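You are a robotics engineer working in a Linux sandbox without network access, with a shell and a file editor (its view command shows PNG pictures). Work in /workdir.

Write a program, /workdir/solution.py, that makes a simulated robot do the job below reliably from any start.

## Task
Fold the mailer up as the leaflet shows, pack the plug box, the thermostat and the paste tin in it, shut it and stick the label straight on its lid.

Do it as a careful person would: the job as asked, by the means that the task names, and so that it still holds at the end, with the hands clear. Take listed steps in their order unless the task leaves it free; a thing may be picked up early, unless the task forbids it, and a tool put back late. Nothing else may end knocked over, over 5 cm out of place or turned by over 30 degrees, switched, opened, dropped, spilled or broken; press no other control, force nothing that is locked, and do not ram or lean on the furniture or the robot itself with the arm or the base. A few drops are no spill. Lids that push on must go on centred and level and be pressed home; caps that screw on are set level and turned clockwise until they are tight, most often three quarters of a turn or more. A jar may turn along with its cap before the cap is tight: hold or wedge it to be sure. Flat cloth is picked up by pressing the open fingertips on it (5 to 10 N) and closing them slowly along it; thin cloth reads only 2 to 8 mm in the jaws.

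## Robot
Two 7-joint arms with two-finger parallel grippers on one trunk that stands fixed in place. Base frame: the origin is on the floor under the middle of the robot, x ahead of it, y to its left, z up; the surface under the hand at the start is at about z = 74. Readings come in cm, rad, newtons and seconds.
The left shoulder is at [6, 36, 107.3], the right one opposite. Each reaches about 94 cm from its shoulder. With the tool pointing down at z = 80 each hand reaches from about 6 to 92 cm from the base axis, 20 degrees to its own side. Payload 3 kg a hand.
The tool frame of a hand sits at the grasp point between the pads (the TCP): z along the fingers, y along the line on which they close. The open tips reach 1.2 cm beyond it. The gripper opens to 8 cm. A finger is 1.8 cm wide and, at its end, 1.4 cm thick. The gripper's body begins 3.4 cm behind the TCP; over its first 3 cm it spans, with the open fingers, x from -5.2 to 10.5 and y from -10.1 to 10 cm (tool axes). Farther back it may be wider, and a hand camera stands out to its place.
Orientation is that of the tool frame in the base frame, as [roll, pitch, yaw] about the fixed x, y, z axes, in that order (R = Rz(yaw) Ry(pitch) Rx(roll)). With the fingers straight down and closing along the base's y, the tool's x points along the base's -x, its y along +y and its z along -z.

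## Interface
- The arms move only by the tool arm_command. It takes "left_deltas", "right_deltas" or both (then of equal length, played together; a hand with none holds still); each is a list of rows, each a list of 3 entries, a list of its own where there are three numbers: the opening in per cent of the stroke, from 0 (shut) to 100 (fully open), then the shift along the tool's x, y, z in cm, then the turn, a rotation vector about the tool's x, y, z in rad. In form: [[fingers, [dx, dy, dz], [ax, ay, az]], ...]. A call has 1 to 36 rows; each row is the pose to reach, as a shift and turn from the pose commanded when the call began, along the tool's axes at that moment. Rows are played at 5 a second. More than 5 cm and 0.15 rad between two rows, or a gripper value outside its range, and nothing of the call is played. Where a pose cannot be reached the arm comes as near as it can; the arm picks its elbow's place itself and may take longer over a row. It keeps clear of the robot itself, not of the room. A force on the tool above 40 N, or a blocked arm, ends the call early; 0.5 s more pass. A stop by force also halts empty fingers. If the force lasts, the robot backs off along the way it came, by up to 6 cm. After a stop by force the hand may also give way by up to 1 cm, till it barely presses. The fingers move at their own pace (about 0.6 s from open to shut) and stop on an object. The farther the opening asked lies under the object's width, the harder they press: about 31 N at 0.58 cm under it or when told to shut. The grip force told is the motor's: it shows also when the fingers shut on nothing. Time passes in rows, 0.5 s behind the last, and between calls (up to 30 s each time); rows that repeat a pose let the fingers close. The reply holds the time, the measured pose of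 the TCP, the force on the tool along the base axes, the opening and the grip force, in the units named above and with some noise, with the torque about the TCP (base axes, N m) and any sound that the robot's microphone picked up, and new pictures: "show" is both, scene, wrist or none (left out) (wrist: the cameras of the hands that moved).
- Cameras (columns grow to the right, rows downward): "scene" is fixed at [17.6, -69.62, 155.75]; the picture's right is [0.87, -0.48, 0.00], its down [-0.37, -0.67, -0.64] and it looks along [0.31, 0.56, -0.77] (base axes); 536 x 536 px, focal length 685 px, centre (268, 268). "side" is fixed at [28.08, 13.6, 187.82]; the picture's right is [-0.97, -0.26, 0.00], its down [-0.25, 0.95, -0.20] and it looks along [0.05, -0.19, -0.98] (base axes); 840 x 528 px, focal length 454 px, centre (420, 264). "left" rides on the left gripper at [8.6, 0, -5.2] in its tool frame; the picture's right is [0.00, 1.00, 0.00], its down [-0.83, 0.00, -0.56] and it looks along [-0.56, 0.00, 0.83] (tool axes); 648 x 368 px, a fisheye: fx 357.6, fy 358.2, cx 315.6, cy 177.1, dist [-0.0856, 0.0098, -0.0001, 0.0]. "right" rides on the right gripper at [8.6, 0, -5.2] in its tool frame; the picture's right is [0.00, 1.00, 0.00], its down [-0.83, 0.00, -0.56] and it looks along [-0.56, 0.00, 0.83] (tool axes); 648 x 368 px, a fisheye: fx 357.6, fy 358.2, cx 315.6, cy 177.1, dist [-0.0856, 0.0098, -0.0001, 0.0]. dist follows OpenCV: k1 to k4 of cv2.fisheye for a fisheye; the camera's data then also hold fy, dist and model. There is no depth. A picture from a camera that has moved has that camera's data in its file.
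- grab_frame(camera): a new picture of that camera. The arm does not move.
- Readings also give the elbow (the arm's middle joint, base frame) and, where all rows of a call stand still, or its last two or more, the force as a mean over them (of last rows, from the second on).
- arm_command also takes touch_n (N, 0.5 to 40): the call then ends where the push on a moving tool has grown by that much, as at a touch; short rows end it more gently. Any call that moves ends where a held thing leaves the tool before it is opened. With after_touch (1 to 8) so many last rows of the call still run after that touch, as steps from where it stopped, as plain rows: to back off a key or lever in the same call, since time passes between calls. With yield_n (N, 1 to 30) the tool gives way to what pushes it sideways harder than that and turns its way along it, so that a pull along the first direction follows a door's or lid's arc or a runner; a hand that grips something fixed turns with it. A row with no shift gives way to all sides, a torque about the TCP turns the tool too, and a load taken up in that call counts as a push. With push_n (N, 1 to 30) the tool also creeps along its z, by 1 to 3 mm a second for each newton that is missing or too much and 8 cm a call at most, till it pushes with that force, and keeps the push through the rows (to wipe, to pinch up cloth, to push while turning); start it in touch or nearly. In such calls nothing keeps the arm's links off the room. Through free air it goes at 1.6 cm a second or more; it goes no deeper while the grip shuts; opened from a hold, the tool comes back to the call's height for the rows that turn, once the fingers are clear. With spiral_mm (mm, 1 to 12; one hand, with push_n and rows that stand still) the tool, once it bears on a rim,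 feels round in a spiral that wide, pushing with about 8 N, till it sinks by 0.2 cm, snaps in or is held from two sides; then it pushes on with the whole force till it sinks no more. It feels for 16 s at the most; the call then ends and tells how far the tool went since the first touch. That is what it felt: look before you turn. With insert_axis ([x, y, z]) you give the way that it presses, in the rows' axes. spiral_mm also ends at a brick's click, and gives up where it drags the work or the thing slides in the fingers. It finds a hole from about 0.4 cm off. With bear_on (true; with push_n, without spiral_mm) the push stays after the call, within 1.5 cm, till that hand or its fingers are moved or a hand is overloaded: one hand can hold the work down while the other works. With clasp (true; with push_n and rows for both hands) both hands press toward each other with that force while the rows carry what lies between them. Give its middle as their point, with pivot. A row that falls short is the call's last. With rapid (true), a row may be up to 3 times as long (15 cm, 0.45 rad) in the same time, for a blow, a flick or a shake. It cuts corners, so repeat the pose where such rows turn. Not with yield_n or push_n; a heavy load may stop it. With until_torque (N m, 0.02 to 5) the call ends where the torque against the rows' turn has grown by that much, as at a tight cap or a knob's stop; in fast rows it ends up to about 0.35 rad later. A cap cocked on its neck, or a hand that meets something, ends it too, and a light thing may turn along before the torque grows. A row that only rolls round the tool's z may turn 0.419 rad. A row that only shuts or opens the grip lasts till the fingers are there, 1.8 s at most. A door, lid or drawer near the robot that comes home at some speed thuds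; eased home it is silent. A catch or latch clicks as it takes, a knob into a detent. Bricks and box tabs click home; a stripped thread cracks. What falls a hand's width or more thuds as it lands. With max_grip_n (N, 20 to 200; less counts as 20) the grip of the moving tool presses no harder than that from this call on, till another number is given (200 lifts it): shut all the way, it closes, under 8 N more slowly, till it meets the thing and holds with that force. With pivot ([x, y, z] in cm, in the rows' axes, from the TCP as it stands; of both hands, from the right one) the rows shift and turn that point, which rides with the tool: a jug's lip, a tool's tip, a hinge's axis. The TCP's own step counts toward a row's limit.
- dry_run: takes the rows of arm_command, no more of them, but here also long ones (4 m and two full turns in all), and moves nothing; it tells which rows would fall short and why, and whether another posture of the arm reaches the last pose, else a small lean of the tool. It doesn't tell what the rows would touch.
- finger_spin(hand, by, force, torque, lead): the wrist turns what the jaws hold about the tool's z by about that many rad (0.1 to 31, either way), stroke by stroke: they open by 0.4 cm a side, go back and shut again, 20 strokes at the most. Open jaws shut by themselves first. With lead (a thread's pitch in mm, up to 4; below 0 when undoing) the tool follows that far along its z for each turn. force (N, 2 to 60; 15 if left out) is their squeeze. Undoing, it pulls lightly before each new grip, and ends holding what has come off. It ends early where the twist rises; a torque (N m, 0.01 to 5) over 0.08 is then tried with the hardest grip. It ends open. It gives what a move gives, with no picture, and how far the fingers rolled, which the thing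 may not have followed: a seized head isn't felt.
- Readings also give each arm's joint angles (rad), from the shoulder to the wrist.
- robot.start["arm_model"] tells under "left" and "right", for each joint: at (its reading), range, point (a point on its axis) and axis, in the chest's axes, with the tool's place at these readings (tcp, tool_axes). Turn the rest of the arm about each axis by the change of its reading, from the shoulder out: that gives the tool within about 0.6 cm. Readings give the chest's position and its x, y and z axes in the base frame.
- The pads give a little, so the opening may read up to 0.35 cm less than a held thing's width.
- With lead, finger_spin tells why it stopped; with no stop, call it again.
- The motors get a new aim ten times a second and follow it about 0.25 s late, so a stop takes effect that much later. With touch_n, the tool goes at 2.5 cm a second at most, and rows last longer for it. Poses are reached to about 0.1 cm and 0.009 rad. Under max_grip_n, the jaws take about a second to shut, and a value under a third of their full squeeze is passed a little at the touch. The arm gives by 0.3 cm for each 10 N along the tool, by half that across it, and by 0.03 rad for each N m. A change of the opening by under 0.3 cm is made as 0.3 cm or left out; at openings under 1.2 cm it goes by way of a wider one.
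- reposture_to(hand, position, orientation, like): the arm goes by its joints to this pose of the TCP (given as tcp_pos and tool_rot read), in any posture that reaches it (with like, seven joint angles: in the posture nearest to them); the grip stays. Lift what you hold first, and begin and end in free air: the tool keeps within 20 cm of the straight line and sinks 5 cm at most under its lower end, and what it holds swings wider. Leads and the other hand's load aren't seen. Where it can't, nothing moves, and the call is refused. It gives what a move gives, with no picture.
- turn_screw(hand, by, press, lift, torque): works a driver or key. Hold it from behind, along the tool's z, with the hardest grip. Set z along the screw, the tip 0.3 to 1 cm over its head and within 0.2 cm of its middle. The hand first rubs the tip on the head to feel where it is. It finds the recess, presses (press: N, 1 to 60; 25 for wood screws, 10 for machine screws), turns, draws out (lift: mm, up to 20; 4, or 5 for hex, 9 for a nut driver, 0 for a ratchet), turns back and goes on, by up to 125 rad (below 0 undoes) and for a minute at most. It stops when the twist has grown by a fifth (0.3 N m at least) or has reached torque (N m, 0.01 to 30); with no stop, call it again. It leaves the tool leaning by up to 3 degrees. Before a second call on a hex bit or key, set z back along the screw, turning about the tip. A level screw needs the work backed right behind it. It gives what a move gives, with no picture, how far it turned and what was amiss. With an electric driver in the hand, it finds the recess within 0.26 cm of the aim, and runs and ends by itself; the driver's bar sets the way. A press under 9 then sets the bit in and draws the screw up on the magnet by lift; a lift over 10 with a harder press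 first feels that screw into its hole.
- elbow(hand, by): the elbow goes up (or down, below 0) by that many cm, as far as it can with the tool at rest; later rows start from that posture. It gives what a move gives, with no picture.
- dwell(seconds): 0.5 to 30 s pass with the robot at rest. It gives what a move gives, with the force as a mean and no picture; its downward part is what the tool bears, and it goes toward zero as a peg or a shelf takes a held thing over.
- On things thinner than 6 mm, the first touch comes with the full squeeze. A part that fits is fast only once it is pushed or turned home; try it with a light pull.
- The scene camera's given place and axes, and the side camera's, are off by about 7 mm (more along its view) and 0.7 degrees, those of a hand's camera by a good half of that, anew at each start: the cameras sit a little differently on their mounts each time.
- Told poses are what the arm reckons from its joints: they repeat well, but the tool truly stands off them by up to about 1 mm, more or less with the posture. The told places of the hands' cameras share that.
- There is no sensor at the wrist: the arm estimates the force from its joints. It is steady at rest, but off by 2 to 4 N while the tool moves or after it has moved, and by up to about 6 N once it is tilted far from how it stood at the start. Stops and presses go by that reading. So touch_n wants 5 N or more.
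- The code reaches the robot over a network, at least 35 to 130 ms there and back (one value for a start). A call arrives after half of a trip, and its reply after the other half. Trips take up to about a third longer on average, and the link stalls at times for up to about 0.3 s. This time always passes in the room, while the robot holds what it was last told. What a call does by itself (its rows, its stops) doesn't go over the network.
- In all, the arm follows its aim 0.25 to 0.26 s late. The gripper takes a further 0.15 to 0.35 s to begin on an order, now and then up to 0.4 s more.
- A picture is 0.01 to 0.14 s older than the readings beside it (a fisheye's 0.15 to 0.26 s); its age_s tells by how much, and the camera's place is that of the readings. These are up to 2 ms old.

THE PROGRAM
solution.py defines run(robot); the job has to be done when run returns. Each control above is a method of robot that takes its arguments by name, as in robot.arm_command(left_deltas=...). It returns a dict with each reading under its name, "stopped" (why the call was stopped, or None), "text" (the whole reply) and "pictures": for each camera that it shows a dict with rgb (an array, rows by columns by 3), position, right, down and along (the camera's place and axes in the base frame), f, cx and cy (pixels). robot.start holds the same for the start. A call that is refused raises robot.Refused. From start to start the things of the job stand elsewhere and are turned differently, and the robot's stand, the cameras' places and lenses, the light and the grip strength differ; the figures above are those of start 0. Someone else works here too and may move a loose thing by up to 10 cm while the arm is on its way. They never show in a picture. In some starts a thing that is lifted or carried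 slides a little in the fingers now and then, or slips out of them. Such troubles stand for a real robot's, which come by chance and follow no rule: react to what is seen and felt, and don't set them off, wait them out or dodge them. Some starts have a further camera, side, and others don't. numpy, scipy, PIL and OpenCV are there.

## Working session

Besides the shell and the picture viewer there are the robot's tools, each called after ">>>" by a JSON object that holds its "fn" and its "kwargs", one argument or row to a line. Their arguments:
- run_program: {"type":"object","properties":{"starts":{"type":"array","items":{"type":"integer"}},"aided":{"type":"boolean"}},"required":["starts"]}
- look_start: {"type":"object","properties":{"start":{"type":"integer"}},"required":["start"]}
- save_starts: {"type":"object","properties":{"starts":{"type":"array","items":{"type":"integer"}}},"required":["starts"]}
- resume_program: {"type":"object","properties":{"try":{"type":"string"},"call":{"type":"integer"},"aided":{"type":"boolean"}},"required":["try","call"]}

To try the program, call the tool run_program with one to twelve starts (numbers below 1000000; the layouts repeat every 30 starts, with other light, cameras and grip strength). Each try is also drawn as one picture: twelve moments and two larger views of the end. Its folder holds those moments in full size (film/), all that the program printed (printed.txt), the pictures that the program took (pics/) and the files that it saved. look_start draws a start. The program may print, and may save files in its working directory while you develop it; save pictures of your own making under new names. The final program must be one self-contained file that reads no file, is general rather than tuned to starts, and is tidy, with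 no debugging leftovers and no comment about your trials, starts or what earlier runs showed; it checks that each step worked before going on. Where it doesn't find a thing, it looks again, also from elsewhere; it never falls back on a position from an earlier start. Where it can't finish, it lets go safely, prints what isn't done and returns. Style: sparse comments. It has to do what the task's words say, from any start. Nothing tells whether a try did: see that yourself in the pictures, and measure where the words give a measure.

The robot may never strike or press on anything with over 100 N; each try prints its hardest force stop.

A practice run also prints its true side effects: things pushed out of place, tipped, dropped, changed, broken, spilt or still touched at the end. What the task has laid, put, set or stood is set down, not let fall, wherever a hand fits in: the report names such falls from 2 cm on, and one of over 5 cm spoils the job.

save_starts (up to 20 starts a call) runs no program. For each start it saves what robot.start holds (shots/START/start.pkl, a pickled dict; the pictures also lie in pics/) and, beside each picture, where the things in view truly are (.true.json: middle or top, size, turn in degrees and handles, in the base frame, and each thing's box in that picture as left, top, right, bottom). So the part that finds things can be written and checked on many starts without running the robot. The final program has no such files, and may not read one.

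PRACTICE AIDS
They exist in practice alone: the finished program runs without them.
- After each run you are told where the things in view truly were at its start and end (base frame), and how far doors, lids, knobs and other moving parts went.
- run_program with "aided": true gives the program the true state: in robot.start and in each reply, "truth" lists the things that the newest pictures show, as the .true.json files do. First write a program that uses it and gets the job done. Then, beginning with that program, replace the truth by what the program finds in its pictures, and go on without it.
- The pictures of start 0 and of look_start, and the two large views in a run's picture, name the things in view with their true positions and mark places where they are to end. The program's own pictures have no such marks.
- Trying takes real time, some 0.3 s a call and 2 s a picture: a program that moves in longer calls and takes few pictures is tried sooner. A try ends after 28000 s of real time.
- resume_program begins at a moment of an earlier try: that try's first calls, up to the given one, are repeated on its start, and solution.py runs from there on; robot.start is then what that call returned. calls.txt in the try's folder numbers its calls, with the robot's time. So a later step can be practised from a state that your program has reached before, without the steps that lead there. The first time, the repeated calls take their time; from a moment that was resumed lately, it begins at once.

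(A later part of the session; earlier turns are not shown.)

```bash
cd /workdir; cat src/d_job.py
```

```text
# ---------------------------------------------------------------- the job

def pinch(hand, x=7.4, lean=10):
    """The tool pose that holds the flat front wall by its edge, in the mailer's frame."""
    return mirrored(tool(vec(x, -HALF_Y - 5.9, CARD / 2), vec(-sin(lean), cos(lean), 0), EX), SIDE[hand])


def front_at(angle):
    return turn(-EX, angle, PANELS['front'][1])


def lifter(x, y, z, lean, flip):
    """Shut fingers, the lower edge of their flat back at this point of a flap's frame."""
    T = tool(vec(x, y, z), vec(0, sin(lean), -cos(lean)), flip * EX)
    return T @ shift(0, -np.sign(T[1, 1]) * 1.3, -TIP)


def presser(x, y, azimuth):
    """Fingertips on the flat card, the hand leaning over toward its camera."""
    d = vec(cos(azimuth), sin(azimuth), 0)
    return tool(vec(x, y, CARD), -d * sin(20) - EZ * cos(20), d, at=(0.9, 0, TIP))


def fork(x, y, z, lean, opening, finger=1):
    """Fingers side by side along x, leaning outward, with the end of the outer (1) or inner (-1) pad at that point."""
    return tool(vec(x, y, z), vec(-sin(lean), 0, -cos(lean)), -EY, at=(0, -finger * opening / 25, TIP)), opening


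def scoop(hinge, length, y, angle, lean, opening, swing=0, lap=1.3):
    """The fork with its outer pad under the edge of a panel that stands at this angle."""
    edge = vec(hinge, y, CARD / 2) + length * vec(cos(angle), 0, sin(angle)) + CARD / 2 * vec(sin(angle), 0, -cos(angle))
    along = max(angle, 90 - lean)
    tip = edge - lap * vec(cos(along), 0, sin(along))
    return turn(EZ, swing, tip) @ fork(*tip, lean, opening)[0], opening


def side_scoop(angle, y=0):
    return scoop(HALF_X, 13.57, y, angle, np.interp(angle, (60, 88), (40, 30)), np.interp(angle, (60, 88), (100, 55)))


def curl(finger, y, keys):
    """The fork's way with one fingertip on the inner wall, through keys of the three folds, lean, opening, reach and aside."""
    keys, way = np.array(keys, float), []
    for t in span(0, len(keys) - 1, 1 / 6):
        outer, top, inner, lean, opening, reach, aside = (np.interp(t, range(len(keys)), k) for k in keys.T)
        F = panel_frames({'right outer': outer, 'right top': top, 'right inner': inner})['right inner']
        pad = apply(F, (16.52 + reach, y, 0))
        pad -= F[:3, 2] * max(0, 1.45 * finger * vec(cos(lean), 0, -sin(lean)) @ F[:3, 2])
        way.append((turn(EZ, aside, pad) @ turn(EX, aside, pad) @ fork(*pad, lean, opening, finger)[0], opening))
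    return way


def back_ear_pinch(angle):
    """The tool on the back ear while the back wall stands at this angle."""
    F = panel_frames({'back': angle, 'right back ear': np.interp(angle, (40, 70), (82, 92))})['right back ear']
    lean, normal = max(30 - angle, -13), F[:3, 2]
    z = vec(0, -sin(lean), -cos(lean))
    z -= normal * (z @ normal)
    return tool(apply(F, (13.0, 11.0, CARD / 2)), z, np.cross(normal, z)), 0


def lid_part(name, lid=0, wing=0, tuck=0):
    return panel_frames({'back': 89, 'lid': lid, 'right wing': wing, 'tuck': tuck})[name]


def with_pad(R, side, corner, point, opening):
    """The tool, turned by R, with a corner at the end of one pad (the one toward `side`) at that point."""
    at = (corner, np.sign(R[:3, 1] @ side) * opening / 25, TIP)
    return tool(point, R[:3, 2], R[:3, 0], at=at), opening


def wing_pinch(angle):
    return lid_part('right wing', wing=angle) @ tool(vec(12.4, 21.3, CARD / 2), vec(-sin(20), -cos(20), 0), EX), 0


def wing_push(angle):
    point = apply(lid_part('right wing', wing=angle), (np.interp(angle, (100, 135), (11.1, 12.8)), 20.5, 0))
    return with_pad(wing_pinch(np.interp(angle, (100, 135), (100, 92)))[0], EX, -0.9, point, 70)


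def tuck_pinch(lid, tuck):
    return lid_part('tuck', lid, tuck=tuck) @ tool(vec(4.5, 28.3, CARD / 2), vec(-sin(10), -cos(10), 0), EX), 0


def tuck_press(lid, tuck):
    """The tuck flap's edge in the corner between the palm and the front finger."""
    R = turn(EX, np.clip(lid + tuck - 90, 0, 15)) @ tool(vec(0, 0, 0), -EZ, EX)
    return tool(apply(lid_part('tuck', lid, tuck=tuck), (4.5, 30.5, 0)), R[:3, 2], EX, at=(0, 4.1, -3.4)), 100


def lid_back(lid):
    """The open fork with its rear fingertip on the lid."""
    R = turn(EX, min(lid + 3, 10)) @ tool(vec(0, 0, 0), -EZ, EX)
    return with_pad(R, EY, 0, apply(lid_part('lid', lid), (2.5, 22.3, 0)), 100)


def lid_front(lid, tuck):
    """The fork astride the lid's front edge, one fingertip on the lid and one on the tuck flap."""
    R = turn(EX, 10) @ tool(vec(0, 0, 0), -EZ, EX)
    F, point = lid_part('lid', lid), apply(lid_part('tuck', lid, tuck=tuck), (2.5, 28.1, 0))
    gap = (F[:3, 3] - point) @ F[:3, 2] / (-R[:3, 1] @ F[:3, 2])
    return with_pad(R, -EY, 0, point, 12.5 * gap)


def through(pose, keys, parts=5):
    keys = np.array(keys, float)
    return [pose(*(np.interp(t, range(len(keys)), k) for k in keys.T)) for t in span(0, len(keys) - 1, 1 / parts)]


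ITEMS = {'plug box': (2.2, 4.5, 0, -3.2, 0.3, 1.15), 'paste tin': (2.9, 4.85, 10, 3.0, 2.0, 1.1),
         'thermostat': (3.05, 5.1, 0, 1.5, -2.85, 0.25)}


class Job:
    def __init__(self, robot):
        self.rig = Rig(robot)
        self.box = np.eye(4)
        self.folds = dict.fromkeys(PANELS, 0.0)

    def hold_down(self, hand, T, force, opening):
        rig = self.rig
        rig.travel(hand, [shift(0, 0, 5) @ T, T], 90, opening)
        rig.go(hand, [shift(0, 0, 0.6) @ T], step=1.5)
        rig.insist(lambda: rig.go(hand, [shift(0, 0, -0.15) @ T], step=0.08))
        rig.bear(hand, force)

    def raise_flap(self, hand, H, length, x, flip):
        """Presses the fingers' back against a flap's edge and takes it up by friction.

        A first low lift leaves the edge off the table, so that the second one holds it higher on the fingers."""
        rig, ahead = self.rig, H[:3, 1]

        def at(y, z, lean=0):
            return H @ lifter(x, y, z, lean, flip)

        def tip():
            return apply(inv(H) @ rig.pose(hand) @ inv(lifter(0, 0, 0, 0, flip)), (0, 0, 0))[1:]

        def lift(edge, low, first, last, leaning):
            rig.go(hand, [at(edge - 0.6, low + 0.4)], step=0.5)
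            rig.go(hand, [at(edge - 0.5, low)], step=0.05)
            if not rig.touch(hand, [at(edge + 0.7, low)], 0.05):
                return None
            rig.push(hand, [at(tip()[0], low - 0.12)], 8, ahead, step=0.04)
            edge, z = tip()
            way = [at(edge + length * (cos(first) - cos(a)), z + length * (sin(a) - sin(first)), leaning * (a - first))
                   for a in span(first, last, 3)[1:]]
            rig.push(hand, way + way[-1:] * 15, 8, ahead)
            self.note(last)
            return edge if (rig.pose(hand)[:3, 3] - way[-1][:3, 3]) @ ahead < 0.6 else None

        edge = -length
        for stage in ((0.02, 0, 27, 0), (0.25, 8, 47, 0.4)):
            for _ in range(6):
                rig.insist(lambda: rig.go(hand, [at(edge - 0.8, tip()[1] + 0.3)], step=0.5))
                try:
                    found = lift(edge, *stage)
                except Stopped:
                    found = None
                    rig.bear(OTHER[hand], 25)
                if found is not None:
                    edge = found
                    break
            else:
                raise Failed('could not lift the edge of the blank')
        edge += length * cos(8)
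        rig.go(hand, [at(edge - 3.5, 4.4, 17), at(edge - 2.0, 5.0, 18)], step=0.4)
        self.note('70')
        rig.wait(3)
        rig.go(hand, [at(edge - 3.5, 4.4, 17), at(-6.5, 4.6, 17), at(-7, 8, 17)], step=1)

    def pick(self, name, hand, height, lean=0):
        """Takes an item from the table and returns the tool's pose in the item's frame."""
        rig = self.rig
        for _ in range(4):
            item = self.find_item(name)
            G = item @ tool(vec(0, 0, height), vec(0, sin(lean), -cos(lean)), -EY)
            rig.travel(hand, [back_off(G, 7), G], 90, 100)
            try:
                rig.go(hand, [G], step=0.5, touch_n=12)
                rig.grip(hand, 0)
            except Stopped:
                pass
            if abs(rig.width(hand) - ITEMS[name][1]) < 0.3:
                return inv(item) @ G
            rig.grip(hand, 100)
            rig.go(hand, [back_off(G, 7)])
        raise Failed(f'could not take the {name}')

    def park(self, name, x, y):
        rig = self.rig
        grasp = self.pick(name, 'left', ITEMS[name][0])
        P = on_table(x, y, -90) @ shift(0, 0, 0.1) @ grasp
        rig.go('left', [back_off(rig.aim['left'], 8), back_off(P, 8), back_off(P, 1)])
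        rig.go('left', [P], step=0.3)
        rig.grip('left', 100)
        rig.go('left', [back_off(P, 8)])

    def take_front(self, hand, x, angle=74):
        """Raises the front wall between the open fingers and pinches it, while the other hand holds the mailer."""
        rig = self.rig
        G = pinch(hand, x, 0)
        P = self.box @ front_at(angle) @ G
        first = min(self.folds['front'] - 8, angle)
        way = []
        for a in span(first, angle, 4):
            edge = apply(self.box @ front_at(a), (x, -HALF_Y - WALL, 0))
            way.append(tool(edge, P[:3, 2], P[:3, 0], at=(0, 2.4 * SIDE[hand], -0.6)))
        before = shift(-1.2 * self.box[:3, 1]) @ way[0]
        rig.travel(hand, [back_off(before, 5)] + way, 92, 60)
        rig.go(hand, [before], step=1)
        rig.go(hand, way + [(P, 8)], step=0.4)
        rig.grip(hand, 0)
        if not 0.12 < rig.width(hand) < 0.5:
            raise Failed('the front wall is not in the fingers')
        self.holder, self.grasp, self.folds['front'] = hand, G, angle

    def bend_front(self, angle):
        self.rig.go(self.holder, [self.front_pose(a) for a in span(self.folds['front'], angle, 4)])
        self.folds['front'] = angle

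    def front_pose(self, angle, box=None):
        return (self.box if box is None else box) @ front_at(angle) @ self.grasp

    def placed(self, hand, way):
        """A way given for the mailer's right side, on this hand's side of it in the base frame."""
        return [(self.box @ mirrored(T, SIDE[hand]), opening) for T, opening in way]

    def set_front(self):
        """Bends the front wall right over and holds it there, so that it stays nearly upright afterwards."""
        rig, hand, other = self.rig, self.holder, OTHER[self.holder]
        x = abs(self.grasp[0, 3])

        def pushing(angle):
            point = apply(front_at(angle), (x, -HALF_Y - 5.3, 0))
            return tool(point, vec(-sin(10), 0, -cos(10)), EX, at=(0, 1.2, TIP)), 30

        self.bend_front(90)
        self.hold_down(other, self.box @ mirrored(presser(8.6, 3.5, 60), SIDE[other]), 20, 0)
        rig.go(hand, self.placed(hand, [pushing(90)]), step=0.2)
        rig.go(hand, self.placed(hand, map(pushing, span(90, 147, 3))))
        self.note('over')
        rig.wait(8)
        rig.go(hand, self.placed(hand, map(pushing, span(147, 72, 6))))
        self.note('free')
        self.grasp, self.folds['front'] = pinch(hand), 84
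        rig.go(hand, [(self.front_pose(84), 20)], step=0.3)
        rig.grip(hand, 0)
        rig.rest(other)

    def fold_front_ear(self, hand):
        rig, way = self.rig, []
        self.bend_front(90)
        for angle in span(-12, 143, 6):
            R = leaning(-10, np.interp(angle, (-12, 139), (20, 28)), np.interp(angle, (-12, 139), (-100, -90)))
            way.append((against(R, 'right front ear', (13.4, -10.3), {'front': 90, 'right front ear': angle}), 0))
        way = self.placed(hand, way)
        above = shift(0, 0, 7) @ way[0][0]
        rig.travel(hand, [above] + [T for T, _ in way], 92, 0)
        rig.go(hand, way, step=1)
        self.note('ear', [hand + ' front ear'])
        rig.wait(5)
        rig.go(hand, way[:-14:-1])
        rig.go(hand, [shift(0, 0, 7) @ rig.aim[hand]])
        self.folds[hand + ' front ear'] = 81

    def scoop_up(self, hand, way, height, name):
        """Lifts the mailer's front, gets a finger under the edge at which the way begins, and goes along the way."""
        rig, way = self.rig, self.placed(hand, way)
        outside = shift(3 * SIDE[hand] * self.box[:3, 0]) @ way[0][0]
        rig.travel(hand, [shift(0, 0, 6) @ outside, outside] + [T for T, _ in way], 92, 100)
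        down = rig.aim[self.holder]
        rig.go(self.holder, [shift(0, 0, height) @ self.front_pose(84)], step=1)
        self.note('tilted', [name])
        rig.go(hand, [outside], step=1.5)
        rig.go(hand, way[:1], step=0.6)
        rig.go(self.holder, [down], step=0.6)
        self.note('under', [name])
        rig.go(hand, way[:8], step=1)
        self.note('mid', [name])
        rig.go(hand, way[7:], step=1)
        self.note('up', [name])
        return way

    def fold_back_ear(self, hand):
        way = [scoop(9, 5.7, 9.4, a, np.interp(a, (50, 139), (40, 20)), np.interp(a, (50, 110), (100, 40)),
                     np.interp(a, (30, 80), (12, 0))) for a in span(23, 140, 6)]
        way = self.scoop_up(hand, way, 7, hand + ' back ear')
        self.rig.wait(5)
        self.rig.go(hand, way[:-14:-1])
        self.rig.go(hand, [shift(0, 0, 5) @ self.rig.aim[hand]])
        self.folds[hand + ' back ear'] = 81

    def lift_side(self, hand):
        way = self.scoop_up(hand, [side_scoop(a) for a in span(9.5, 65, 5)], 4.5, hand + ' outer')
        self.rig.go(hand, way[:1:-1])
        self.rig.go(hand, [shift(2 * SIDE[hand] * self.box[:3, 0]) @ self.rig.aim[hand]])
        self.folds[hand + ' outer'] = 25

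    def change_hands(self):
        rig, old, new = self.rig, self.holder, OTHER[self.holder]
        self.bend_front(82)
        rig.grip(old, 30)
        rig.go(old, [back_off(rig.aim[old], 5)])
        rig.rest(old)
        self.holder, self.grasp = new, pinch(new)
        P = self.front_pose(82)
        rig.travel(new, [back_off(P, 5), P], 92, 35)
        rig.go(new, [P], step=1)
        rig.grip(new, 0)

    def slide(self, box):
        way = [shift(0, 0, 0.5) @ B for B in [self.box] + between(self.box, box, 1.5, 3)] + [box]
        self.rig.go(self.holder, [self.front_pose(self.folds['front'], B) for B in way])
        self.box = box

    def let_go(self, hand, opening=30):
        self.rig.grip(hand, opening)
        self.rig.go(hand, [back_off(self.rig.aim[hand], 6)], step=1.5)

    def raise_back(self, hand):
        """Pulls the back wall up by its ear, which turns between the pads."""
        rig = self.rig
        way = self.placed(hand, map(back_ear_pinch, span(0, 90, 3)))
        G = way[0][0]
        rig.travel(hand, [back_off(G, 5)] + [T for T, _ in way], 92, 35)
        rig.go(hand, [G], step=1)
        rig.grip(hand, 0, max_grip_n=22)
        rig.go(hand, way[:21])
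        self.note('60', ['back', 'front'])
        level = [shift(0, 0, way[20][0][2, 3] - T[2, 3]) @ T for T, _ in way[20:]]
        rig.push(hand, level + level[-1:] * 8, 20, -EZ, bear_on=True)
        self.folds['back'] = 90
        self.note('up', ['back', 'front'])

    def pin_walls(self, hand):
        """Sinks astride the front wall: one finger keeps it upright, the palm's far end holds the back wall's ear down."""
        def astride(z):
            pad = vec(7.5, -HALF_Y - 0.25, z)
            return turn(EZ, -11, pad) @ turn(EX, -4, pad) @ tool(pad, -EZ, EX, at=(0, 1.2, 0)), 30

        self.rig.go(hand, self.placed(hand, [astride(6), astride(4.3)]), step=0.5)
        self.rig.bear(hand, 25)
        self.holder = None
        self.note('pinned', ['back', 'front'])

    def hold_box(self, hand, x=6.9, y=-5.7, pitch=0):
        """Bears on a finished side wall with the palm, the fingers astride the front wall or ahead of it."""
        down = vec(0, -sin(pitch), -cos(pitch))
        way = self.placed(hand, [(tool(vec(x, y, z + 10 * sin(pitch)), down, EX), 30) for z in (9, 4.1)])
        self.rig.travel(hand, [T for T, _ in way], 90, 30)
        self.rig.go(hand, way, step=0.8)
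        self.rig.bear(hand, 25)
        self.note('held', ['back', 'front'])

    def roll_side(self, hand):
        rig, N = self.rig, [hand + ' outer', hand + ' top', hand + ' inner', 'front', 'back']
        outward = SIDE[hand] * self.box[:3, 0]
        way = self.placed(hand, [side_scoop(a, -1) for a in span(9.5, 88, 5)])
        outside = shift(2.5 * outward) @ way[0][0]
        rig.travel(hand, [shift(0, 0, 8) @ outside, outside] + [T for T, _ in way], 96, 100)
        rig.go(hand, [outside] + way, step=1)
        self.note('88', N)
        rig.wait(3)
        rig.go(hand, [(shift(14 * outward + 3 * EZ) @ rig.aim[hand], 0)], step=2)
        self.sync('raised', N)
        way = self.placed(hand, curl(-1, -1, [
            (40, 3, 3, 40, 0, 3.4, 0), (70, 5, 5, 35, 0, 3.4, 0), (91, 20, 8, 32, 30, 3.4, 0), (91, 55, 10, 28, 80, 3.5, 0), (91, 85, 12, 24, 85, 3.8, 0),
            (91, 92, 25, 18, 72, 4.1, 0), (91, 95, 42, 10, 58, 4.3, 0), (91, 92, 62, 3, 40, 4.1, 0), (91, 85, 85, 0, 28, 4.0, 0)]))
        rig.go(hand, [shift(3 * outward) @ way[0][0]])
        rig.go(hand, way, step=1)
        self.note('curled', N)
        self.latch_side(hand)

    def latch_side(self, hand):
        """Squeezes the double wall till its tabs stand over their slots, and presses them home with the palm."""
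        rig, N = self.rig, [hand + ' outer', hand + ' top', hand + ' inner']

        def astride(x, z, opening):
            return self.placed(hand, [(tool(vec(x, -1, z), -EZ, -EY), opening)])

        rig.heard = ''
        for _ in range(5):
            rig.go(hand, astride(8.8, 3.5, 28), step=0.2)
            rig.grip(hand, 0, max_grip_n=200)
            self.note('shut', N)
            if rig.width(hand) < 1.15:
                break
        rig.go(hand, astride(8.95, 3.55, 20) * 3)
        rig.go(hand, astride(8.95, 2.7, 20) * 3, step=0.06)
        self.note('pressed', N)
        rig.go(hand, astride(8.95, 9, 35), step=1)
        if 'click' not in rig.heard:
            raise Failed(f'the {hand} wall did not click home')

    def pack(self, name, hand):
        rig = self.rig
        height, _, lean, x, y, drop = ITEMS[name]
        grasp = self.pick(name, hand, height, lean)
        P = self.box @ shift(x, y, CARD + drop) @ grasp
        above = shift(0, 0, 7.5) @ P
        rig.go(hand, [shift(0, 0, 12) @ rig.aim[hand]])
        rig.wait(1); print('weight', rig.reply[hand + '_mean force'])
        rig.travel(hand, [shift(-5 * self.box[:3, 1] + 4 * EZ) @ above, above, P], 90)
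        rig.go(hand, [above], step=2)
        rig.go(hand, [P], step=0.6)
        self.note('in', ['lid'])
        rig.grip(hand, 12.5 * (rig.width(hand) + 0.6))
        rig.wait(1); print('weight', rig.reply[hand + '_mean force'])
        rig.go(hand, [above, shift(-5 * self.box[:3, 1] + 4 * EZ) @ above], step=1.5)

    def unhand(self, hand):
        self.rig.relax(hand)
        self.rig.go(hand, [shift(0, 0, 4) @ self.rig.aim[hand]])
        self.rig.rest(hand)

    def fold_wing(self, hand):
        rig, N = self.rig, ['lid', hand + ' wing']
        roll = self.placed(hand, map(wing_pinch, span(0, 100, 6)))
        push = self.placed(hand, map(wing_push, span(100, 146, 4)))
        G = roll[0][0]
        rig.travel(hand, [back_off(G, 4)] + [T for T, _ in roll + push], 103, 45)
        rig.go(hand, [G], step=1)
        rig.grip(hand, 0, max_grip_n=20)
        self.note('pinched', N)
        rig.go(hand, roll)
        self.note('rolled', N)
        rig.go(hand, push, step=0.5)
        self.note('over', N)
        rig.wait(5)
        rig.go(hand, push[::-1] + [shift(1.8 * SIDE[hand] * self.box[:3, 0]) @ push[0][0]], step=1)
        rig.go(hand, [back_off(rig.aim[hand], 5)])
        self.folds[hand + ' wing'] = 81
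        self.note('free', N)

    def fold_tuck(self, hand):
        rig, N = self.rig, ['lid', 'tuck']
        bend = self.placed(hand, through(tuck_pinch, [(0, 0), (-24, 40)]))
        press = self.placed(hand, through(tuck_press, [(-8, 28), (-20, 65), (-30, 110), (-36, 141)]))
        G = bend[0][0]
        rig.travel(hand, [back_off(G, 5)] + [T for T, _ in bend + press], 104, 60)
        rig.go(hand, [G], step=1)
        rig.grip(hand, 0, max_grip_n=20)
        rig.go(hand, bend)
        self.note('bent', N)
        rig.wait(2)
        rig.grip(hand, 100)
        self.note('open', N)
        rig.go(hand, [shift(0, 0, 1.5) @ press[0][0]] + press[:6], step=0.5)
        self.note('65', N)
        rig.go(hand, press[5:], step=0.5)
        self.note('over', N)
        rig.wait(5)
        rig.go(hand, press[:8:-1] + [shift(-3 * self.box[:3, 1] + 3 * EZ) @ press[9][0]], step=0.7)
        rig.go(hand, [shift(0, 0, 7) @ rig.aim[hand]])
        self.folds['tuck'], self.folds['lid'] = 80, -12
        self.note('free', N)

    def hold_rim(self, hand):
        """Bears on a side wall's outer edge with one fingertip, clear of the lid's way."""
        T = tool(vec(HALF_X + CARD / 2, -3, WALL + CARD), vec(-sin(25), 0, -cos(25)), EX, at=(-0.2, -4.7, TIP))
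        way = self.placed(hand, [(shift(2, 0, 5) @ T, 100), (shift(0, 0, 0.5) @ T, 100), (shift(0, 0, -0.1) @ T, 100)])
        self.rig.travel(hand, [T for T, _ in way], 92, 100)
        self.rig.go(hand, way[:2], step=1)
        self.rig.go(hand, way[2:], step=0.1)
        self.rig.bear(hand, 20)
        self.note('rim', ['lid'])

    def shut_lid(self, hand):
        rig, N = self.rig, ['lid', 'tuck', 'left wing', 'right wing']
        lower = self.placed(hand, map(lid_back, span(self.folds['lid'] - 10, 42, 4)))
        enter = self.placed(hand, through(lid_front, [(44, 76), (51, 95), (59, 111), (69, 106)]))
        R = tool(vec(0, 0, 0), -EZ, EX)
        sink = self.placed(hand, [with_pad(R, EY, 0, vec(2.5, 1, z), 100) for z in (8.9, 7.0)])
        rig.travel(hand, [back_off(lower[0][0], 5)] + [T for T, _ in lower + enter + sink], 103, 100)
        rig.go(hand, lower, step=0.6)
        self.note('42', N)
        rig.go(hand, enter[:6], step=0.3)
        self.note('51', N)
        rig.go(hand, enter[5:11], step=0.3)
        self.note('59', N)
        rig.go(hand, enter[10:], step=0.3)
        self.note('69', N)
        rig.go(hand, sink, step=0.2)
        self.note('down', N)
        rig.go(hand, self.placed(hand, [(shift(2.5, -3, 12) @ R, 100), (shift(2, -4, 12) @ R, 0)]), step=1)
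        self.note('off', N)
        rig.go(hand, self.placed(hand, [(shift(2, -4, 8.2) @ R, 0)]), step=0.3)
        rig.push(hand, [rig.aim[hand]] * 25, 12, -EZ)
        self.note('pressed', N)
        rig.relax(hand)
        rig.wait(5)
        self.note('shut', N)
```

```bash
cd /workdir; cat mk dev/env.sh; for f in aid mock geo lab; do echo "#### $f"; cat dev/$f.py; done
```

```text
#!/bin/bash
# mk part [mock args]: builds solution.py from src + dev/aid.py + dev/part.py
cd /workdir; p=$1; shift; cat src/[a-y]_*.py dev/aid.py dev/$p.py > solution.py; [ $# -gt 0 ] && python dev/mock.py "$@" | grep -i mock; true
export BOXED='{"front":89,"back":89,"left front ear":90,"right front ear":90,"left back ear":90,"right back ear":90,"left outer":90,"left top":90,"left inner":90,"right outer":90,"right top":90,"right inner":90}'
#### aid


# ---------------------------------------------------------------- dev aids
np.set_printoptions(suppress=True, precision=2, linewidth=200)
NAMES = {'front': 'front wall', 'back': 'back wall', 'lid': 'lid', 'tuck': 'tuck flap'}
for _s in HANDS:
    NAMES.update({f'{_s} {a}': f'{_s} {b}' for a, b in (('front ear', 'front ear'), ('back ear', 'back ear'), ('wing', 'lid wing'), ('outer', 'outer wall'), ('top', 'wall top'), ('inner', 'inner wall'))})
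SOUNDS = []; LAST = {}; QUIET = []
_play = Rig.play
def _heard(self, *a, **k):
    try: return _play(self, *a, **k)
    finally: SOUNDS.extend(' <%s>' % x[:70] for x in self.reply['text'].splitlines() if re.search('sound|click|hear|thud', x))
Rig.play = _heard
KNOWN = {}; MOCK = False
def truth(rig, cams=('side',), need=()):
    T = {}
    for c in list(cams) + ['scene', 'left', 'right']:
        if c not in cams and 'mailer' in T and all('mailer ' + NAMES.get(n, '') in T or n in T for n in need): break
        for t in rig.robot.grab_frame(camera=c)['truth']: T.setdefault(t['name'], t)
    return T
def true_box(T):
    m = T['mailer']; yaw = m['yaw']; v = 0
    for n in ('front', 'back', 'left outer', 'right outer'):
        t = T.get('mailer ' + NAMES[n])
        if t: v += complex(*t['axis'][:2]) / complex(*PANELS[n][2][:2])
    if v: yaw = np.degrees(np.angle(v))
    return on_table(*m['centre'][:2], yaw)
def true_folds(T):
    return {n: T['mailer ' + k]['now'] for n, k in NAMES.items() if 'mailer ' + k in T}
def report(rig, tag, need=(), cams=('side',), box=None):
    T = truth(rig, cams, need); B = true_box(T); f = true_folds(T); KNOWN.update(f)
    ab = lambda n: ''.join(w[0] for w in n.split()).upper() if ' ' in n else n
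    s = '%s: box %s %.1f z%.2f t%s |' % (tag, B[:2, 3], yaw_of(B), T['mailer']['centre'][2] - 74.15, T['mailer']['tilt'])
    s += ' '.join('%s=%.0f' % (ab(n), a) for n, a in f.items() if abs(a - LAST.get(n, 0)) > 1.5 or n in need); LAST.update({n: a for n, a in f.items() if abs(a - LAST.get(n, 0)) > 1.5})
    s += ''.join(' z%s=%.1f' % (ab(n), T['mailer ' + NAMES[n]]['centre'][2] - 74.15) for n in need if 'mailer ' + NAMES[n] in T and tag == 'tilted')
    for h in HANDS:
        p = apply(inv(B), rig.pose(h)[:3, 3])
        if np.linalg.norm(p) < 33 and h not in QUIET: s += ' | %s %s F%s w%.2f' % (h[0], p, np.round(rig.force(h) @ B[:3, :3]).astype(int), rig.width(h))
    print(s + ''.join(SOUNDS)); SOUNDS.clear(); return B
CAMERA = tool(vec(8.6, 0, -5.2), vec(-.56, 0, .83), EY)
def eye(at, target, down):
    a = unit(np.array(target, float) - at); return tool(np.array(at, float), a, np.cross(down, a)) @ inv(CAMERA)
class Aided(Job):
    def __init__(self, robot):
        global JOB
        JOB = self; Job.__init__(self, robot); self.rig.strained = {h for h in HANDS if np.linalg.norm(self.rig.force(h)) > 9}
        if not MOCK: __import__('pickle').dump({k: v for k, v in robot.start.items() if k != 'pictures'}, open('resume.pkl', 'wb'))
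    def note(self, tag, need=('front',)): return report(self.rig, tag, need)
    def sync(self, tag='sync', need=()):
        self.box = report(self.rig, tag, need); self.folds.update(KNOWN)
        h = getattr(self, 'holder', None)
        if h and not MOCK: self.grasp = inv(self.box @ front_at(self.folds['front'])) @ self.rig.pose(h)
        return self.box
def insist(f):
    for k in range(5):
        try: return f()
        except Stopped as e: print('insist', str(e)[:60])
def _find_item(self, name):
    t = truth(self.rig, ('side',), [name])[name]
    return on_table(*t['centre'][:2], wrap(t['yaw'], 180) - 90 if name == 'plug box' else -90)
Aided.find_item = _find_item
def _regain(self, hand, need=('front',)):
    B = self.sync('resume', need); self.rig.opening[hand] = 0; self.holder = hand; self.grasp = inv(B @ front_at(self.folds['front'])) @ self.rig.pose(hand)
Aided.regain = _regain
#### mock
"""kinematic stand-in for the robot: python dev/mock.py START [yaw x y]"""
import sys, pickle, json, glob, copy, numpy as np
from scipy.spatial.transform import Rotation
S = {}; exec(open('/workdir/solution.py').read(), S)
S['MOCK'] = True; SEEN = set(); FACES = {n: S['outer_face'](n, .8) + (0, 0, .15) for n in S['PANELS']}
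class Robot:
    class Refused(Exception): pass
    def __init__(s, n):
        s.start = pickle.load(open(f'/workdir/shots/{n}/start.pkl', 'rb')); s.T = {}
        for f in glob.glob(f'/workdir/shots/{n}/pics/*.true.json'):
            for t in json.load(open(f))['things']: s.T.setdefault(t['name'], t)
        s.T = {k: v for k, v in s.T.items() if 'now' not in v}
        s.arms = {h: S['Arm'](s.start, h) for h in S['HANDS']}; s.r = dict(s.start); s.n = 0; s.t = 0
        s.q = {h: np.array(s.start[h + '_joint angles']) for h in s.arms}; s.P = {}
        for h in s.arms:
            s.P[h] = S['shift'](s.start[h + '_tcp_pos']); s.P[h][:3, :3] = Rotation.from_euler('xyz', s.start[h + '_tool_rot']).as_matrix()
    def arm_command(s, **a):
        s.n += 1; rows = {h: a[h + '_deltas'] for h in s.arms if h + '_deltas' in a}; P0 = dict(s.P); worst = 99; notes = {}
        for i in range(len(next(iter(rows.values())))):
            s.t += .2
            for h, r in rows.items():
                g, d, w = r[i]; D = S['shift'](d); D[:3, :3] = Rotation.from_rotvec(w).as_matrix(); T = P0[h] @ D
                E = S['inv'](s.P[h]) @ T; assert np.linalg.norm(E[:3, 3]) <= 5 and np.linalg.norm(S['rotvec'](E)) <= .15 and 0 <= g <= 100 and len(r) <= 36
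                q = s.arms[h].solve(T, s.q[h])
                if q is None:
                    if s.n not in SEEN: print('  mock: call', s.n, h, 'unreachable', T[:3, 3], s.q[h]); SEEN.add(s.n)
                else: s.q[h] = q
                s.P[h] = T; s.r[h + "_grip_width"] = max(.3, g * .08)
                if i % 2 or i == len(r) - 1: s.check(h, T, g, notes)
            A, B = (s.arms[h].balls(s.q[h]) for h in s.arms)
            worst = min(worst, (np.linalg.norm(A[:, None, :3] - B[None, :, :3], axis=2) - A[:, None, 3] - B[None, :, 3]).min())
            hh = S['box_distance'](S['apply'](S['inv'](s.P['left']) @ s.P['right'], S['box_points'](S['hand_boxes'](100)[6:], 2)), S['hand_boxes'](100)[6:]).min()
            if hh < 1.5: notes['hands'] = min(hh, notes.get('hands', 9))
        if worst < 2.5: notes['arms'] = worst
        if notes: print('  mock: call', s.n, [f.name for f in __import__('traceback').extract_stack() if f.filename == '<string>' and f.name not in ('play', '_heard', 'go', '<lambda>', 'push', 'insist', 'grip')][-2:], ' '.join('%s %.1f' % kv for kv in notes.items()))
        for h in s.arms:
            s.r[h + '_tcp_pos'] = s.P[h][:3, 3].tolist(); s.r[h + '_tool_rot'] = Rotation.from_matrix(s.P[h][:3, :3]).as_euler('xyz').tolist(); s.r[h + '_joint angles'] = s.q[h].tolist()
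        fr = sys._getframe()
        while fr:
            if fr.f_code.co_name == 'pick' and g == 0: s.r[fr.f_locals['hand'] + '_grip_width'] = S['ITEMS'][fr.f_locals['name']][1]
            fr = fr.f_back
        s.r['left_mean force'] = s.r['right_mean force'] = 0
        s.r['stopped'] = None; s.r['text'] = 'heard: click'; return dict(s.r)
    def check(s, h, T, g, notes):
        boxes = np.vstack([S['hand_boxes'](g), [((-4.2, -4.2, -29), (4.2, 4.2, -10.4))]]); d = {}
        corners = S['apply'](T, S['box_points'](boxes, 2.5)); d['table'] = S['apply'](T, S['box_points'](boxes[6:], 99))[:, 2].min() - 74
        d['tips'] = corners[:, 2].min() - 74 + .45
        f = s.T.get('label feeder')
        if f: d['feeder'] = S['box_distance'](S['apply'](S['inv'](S['on_table'](*f['centre'][:2], f['yaw'])), corners), np.array([((-6, -8.5, 0), (6, 6, 7.5))])).min() - 1
        J = S.get('JOB')
        if J:
            F = S['panel_frames'](J.folds)
            for n, P in FACES.items(): d[n] = S['box_distance'](S['apply'](S['inv'](T) @ J.box @ F[n], P), boxes[6:]).min()
            if __import__('os').environ.get('FINGERS'):
                for n, P in FACES.items(): d['f ' + n] = S['box_distance'](S['apply'](S['inv'](T) @ J.box @ F[n], P), boxes[:6]).min() + .3
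        for k, v in d.items():
            if v < .5: notes[h[0] + ':' + k] = min(v, notes.get(h[0] + ':' + k, 9))
    def dwell(s, seconds): s.t += seconds; return dict(s.r)
    def grab_frame(s, camera): return dict(s.r, truth=list(s.T.values()))
r = Robot(int(sys.argv[1]))
if __import__('os').environ.get('FROM'):
    r.start = pickle.load(open(__import__('os').environ['FROM'], 'rb')); r.r = dict(r.start)
    for h in r.arms:
        r.q[h] = np.array(r.start[h + '_joint angles']); r.P[h] = S['shift'](r.start[h + '_tcp_pos']); r.P[h][:3, :3] = Rotation.from_euler('xyz', r.start[h + '_tool_rot']).as_matrix()
if len(sys.argv) > 2: r.T['mailer'].update(yaw=float(sys.argv[2]), centre=[float(sys.argv[3]), float(sys.argv[4]), 74.1])
if __import__('os').environ.get('PARKED'):
    for n, x in (('plug box', 46), ('paste tin', 57), ('thermostat', 66)): r.T[n].update(centre=[x, 54, 75], yaw=0)
S['KNOWN'].update(json.loads(__import__('os').environ.get('FOLDS', '{}')))
def report(rig, *a, **k):
    if getattr(r, 'synced', 0): S['KNOWN'].clear(); return S['JOB'].box
    r.synced = 1; return S['true_box'](r.T)
S['report'] = report
_t = S['Rig'].touch
S['Rig'].touch = lambda self, hand, way, step, force=5: (self.go(hand, S['between'](self.aim[hand], way[-1], np.linalg.norm(way[-1][:3,3]-self.aim[hand][:3,3])/1.9)[:1], step), True)[1]
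S['run'](r); print('mock ok', r.n, 'calls', round(r.t), 's')
#### geo
import json, glob, pickle, numpy as np, cv2
def load(f):
    c = json.load(open(f.replace('.png', '.json'))); c['rgb'] = cv2.imread(f)[:, :, ::-1].copy(); return c
def project(c, P):
    D = np.asarray(P, float) - np.array(c['position'])
    x, y, z = D @ np.array(c['right']), D @ np.array(c['down']), D @ np.array(c['along'])
    if c.get('model') == 'fisheye':
        r = np.hypot(x, y) + 1e-9; t = np.arctan2(r, z); k = c['dist']
        d = t * (1 + k[0] * t**2 + k[1] * t**4 + k[2] * t**6 + k[3] * t**8)
        return np.stack([c['cx'] + c['f'] * d * x / r, c['cy'] + c['fy'] * d * y / r], -1)
    return np.stack([c['cx'] + c['f'] * x / z, c['cy'] + c['f'] * y / z], -1)
def rect(c, o, u, v, ur, vr, s, grid=1, lab=2):
    """picture of the plane o + a u + b v; a to the right, b up"""
    a = np.arange(ur[0], ur[1], 1 / s); b = np.arange(vr[1], vr[0], -1 / s)
    A, B = np.meshgrid(a, b)
    q = project(c, np.array(o) + A[..., None] * np.array(u) + B[..., None] * np.array(v)).astype(np.float32) - 0.5
    im = cv2.remap(np.ascontiguousarray(c['rgb'][:, :, ::-1]), q[..., 0], q[..., 1], cv2.INTER_CUBIC)
    if grid:
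        for x in np.arange(np.ceil(ur[0]), ur[1], grid):
            for y in np.arange(np.ceil(vr[0]), vr[1], grid):
                cv2.circle(im, (int(round((x - ur[0]) * s)), int(round((vr[1] - y) * s))), 1, (0, 255, 255) if (x % 5 or y % 5) else (0, 0, 255), -1)
        for x in np.arange(np.ceil(ur[0]), ur[1], 1):
            if x % lab == 0: cv2.putText(im, '%d' % x, (int((x - ur[0]) * s) - 6, im.shape[0] - 4), 0, .4, (0, 255, 0), 1)
        for y in np.arange(np.ceil(vr[0]), vr[1], 1):
            if y % lab == 0: cv2.putText(im, '%d' % y, (2, int((vr[1] - y) * s) + 4), 0, .4, (0, 255, 0), 1)
    return im
#### lab
exec(open('/workdir/dev/gap.py').read())
import pickle
def things(n):
    th = {}
    for f in glob.glob(f'/workdir/shots/{n}/pics/*.true.json'):
        for t in json.load(open(f))['things']: th.setdefault(t['name'], t)
    return th
def start(n): return pickle.load(open(f'/workdir/shots/{n}/start.pkl', 'rb'))
```

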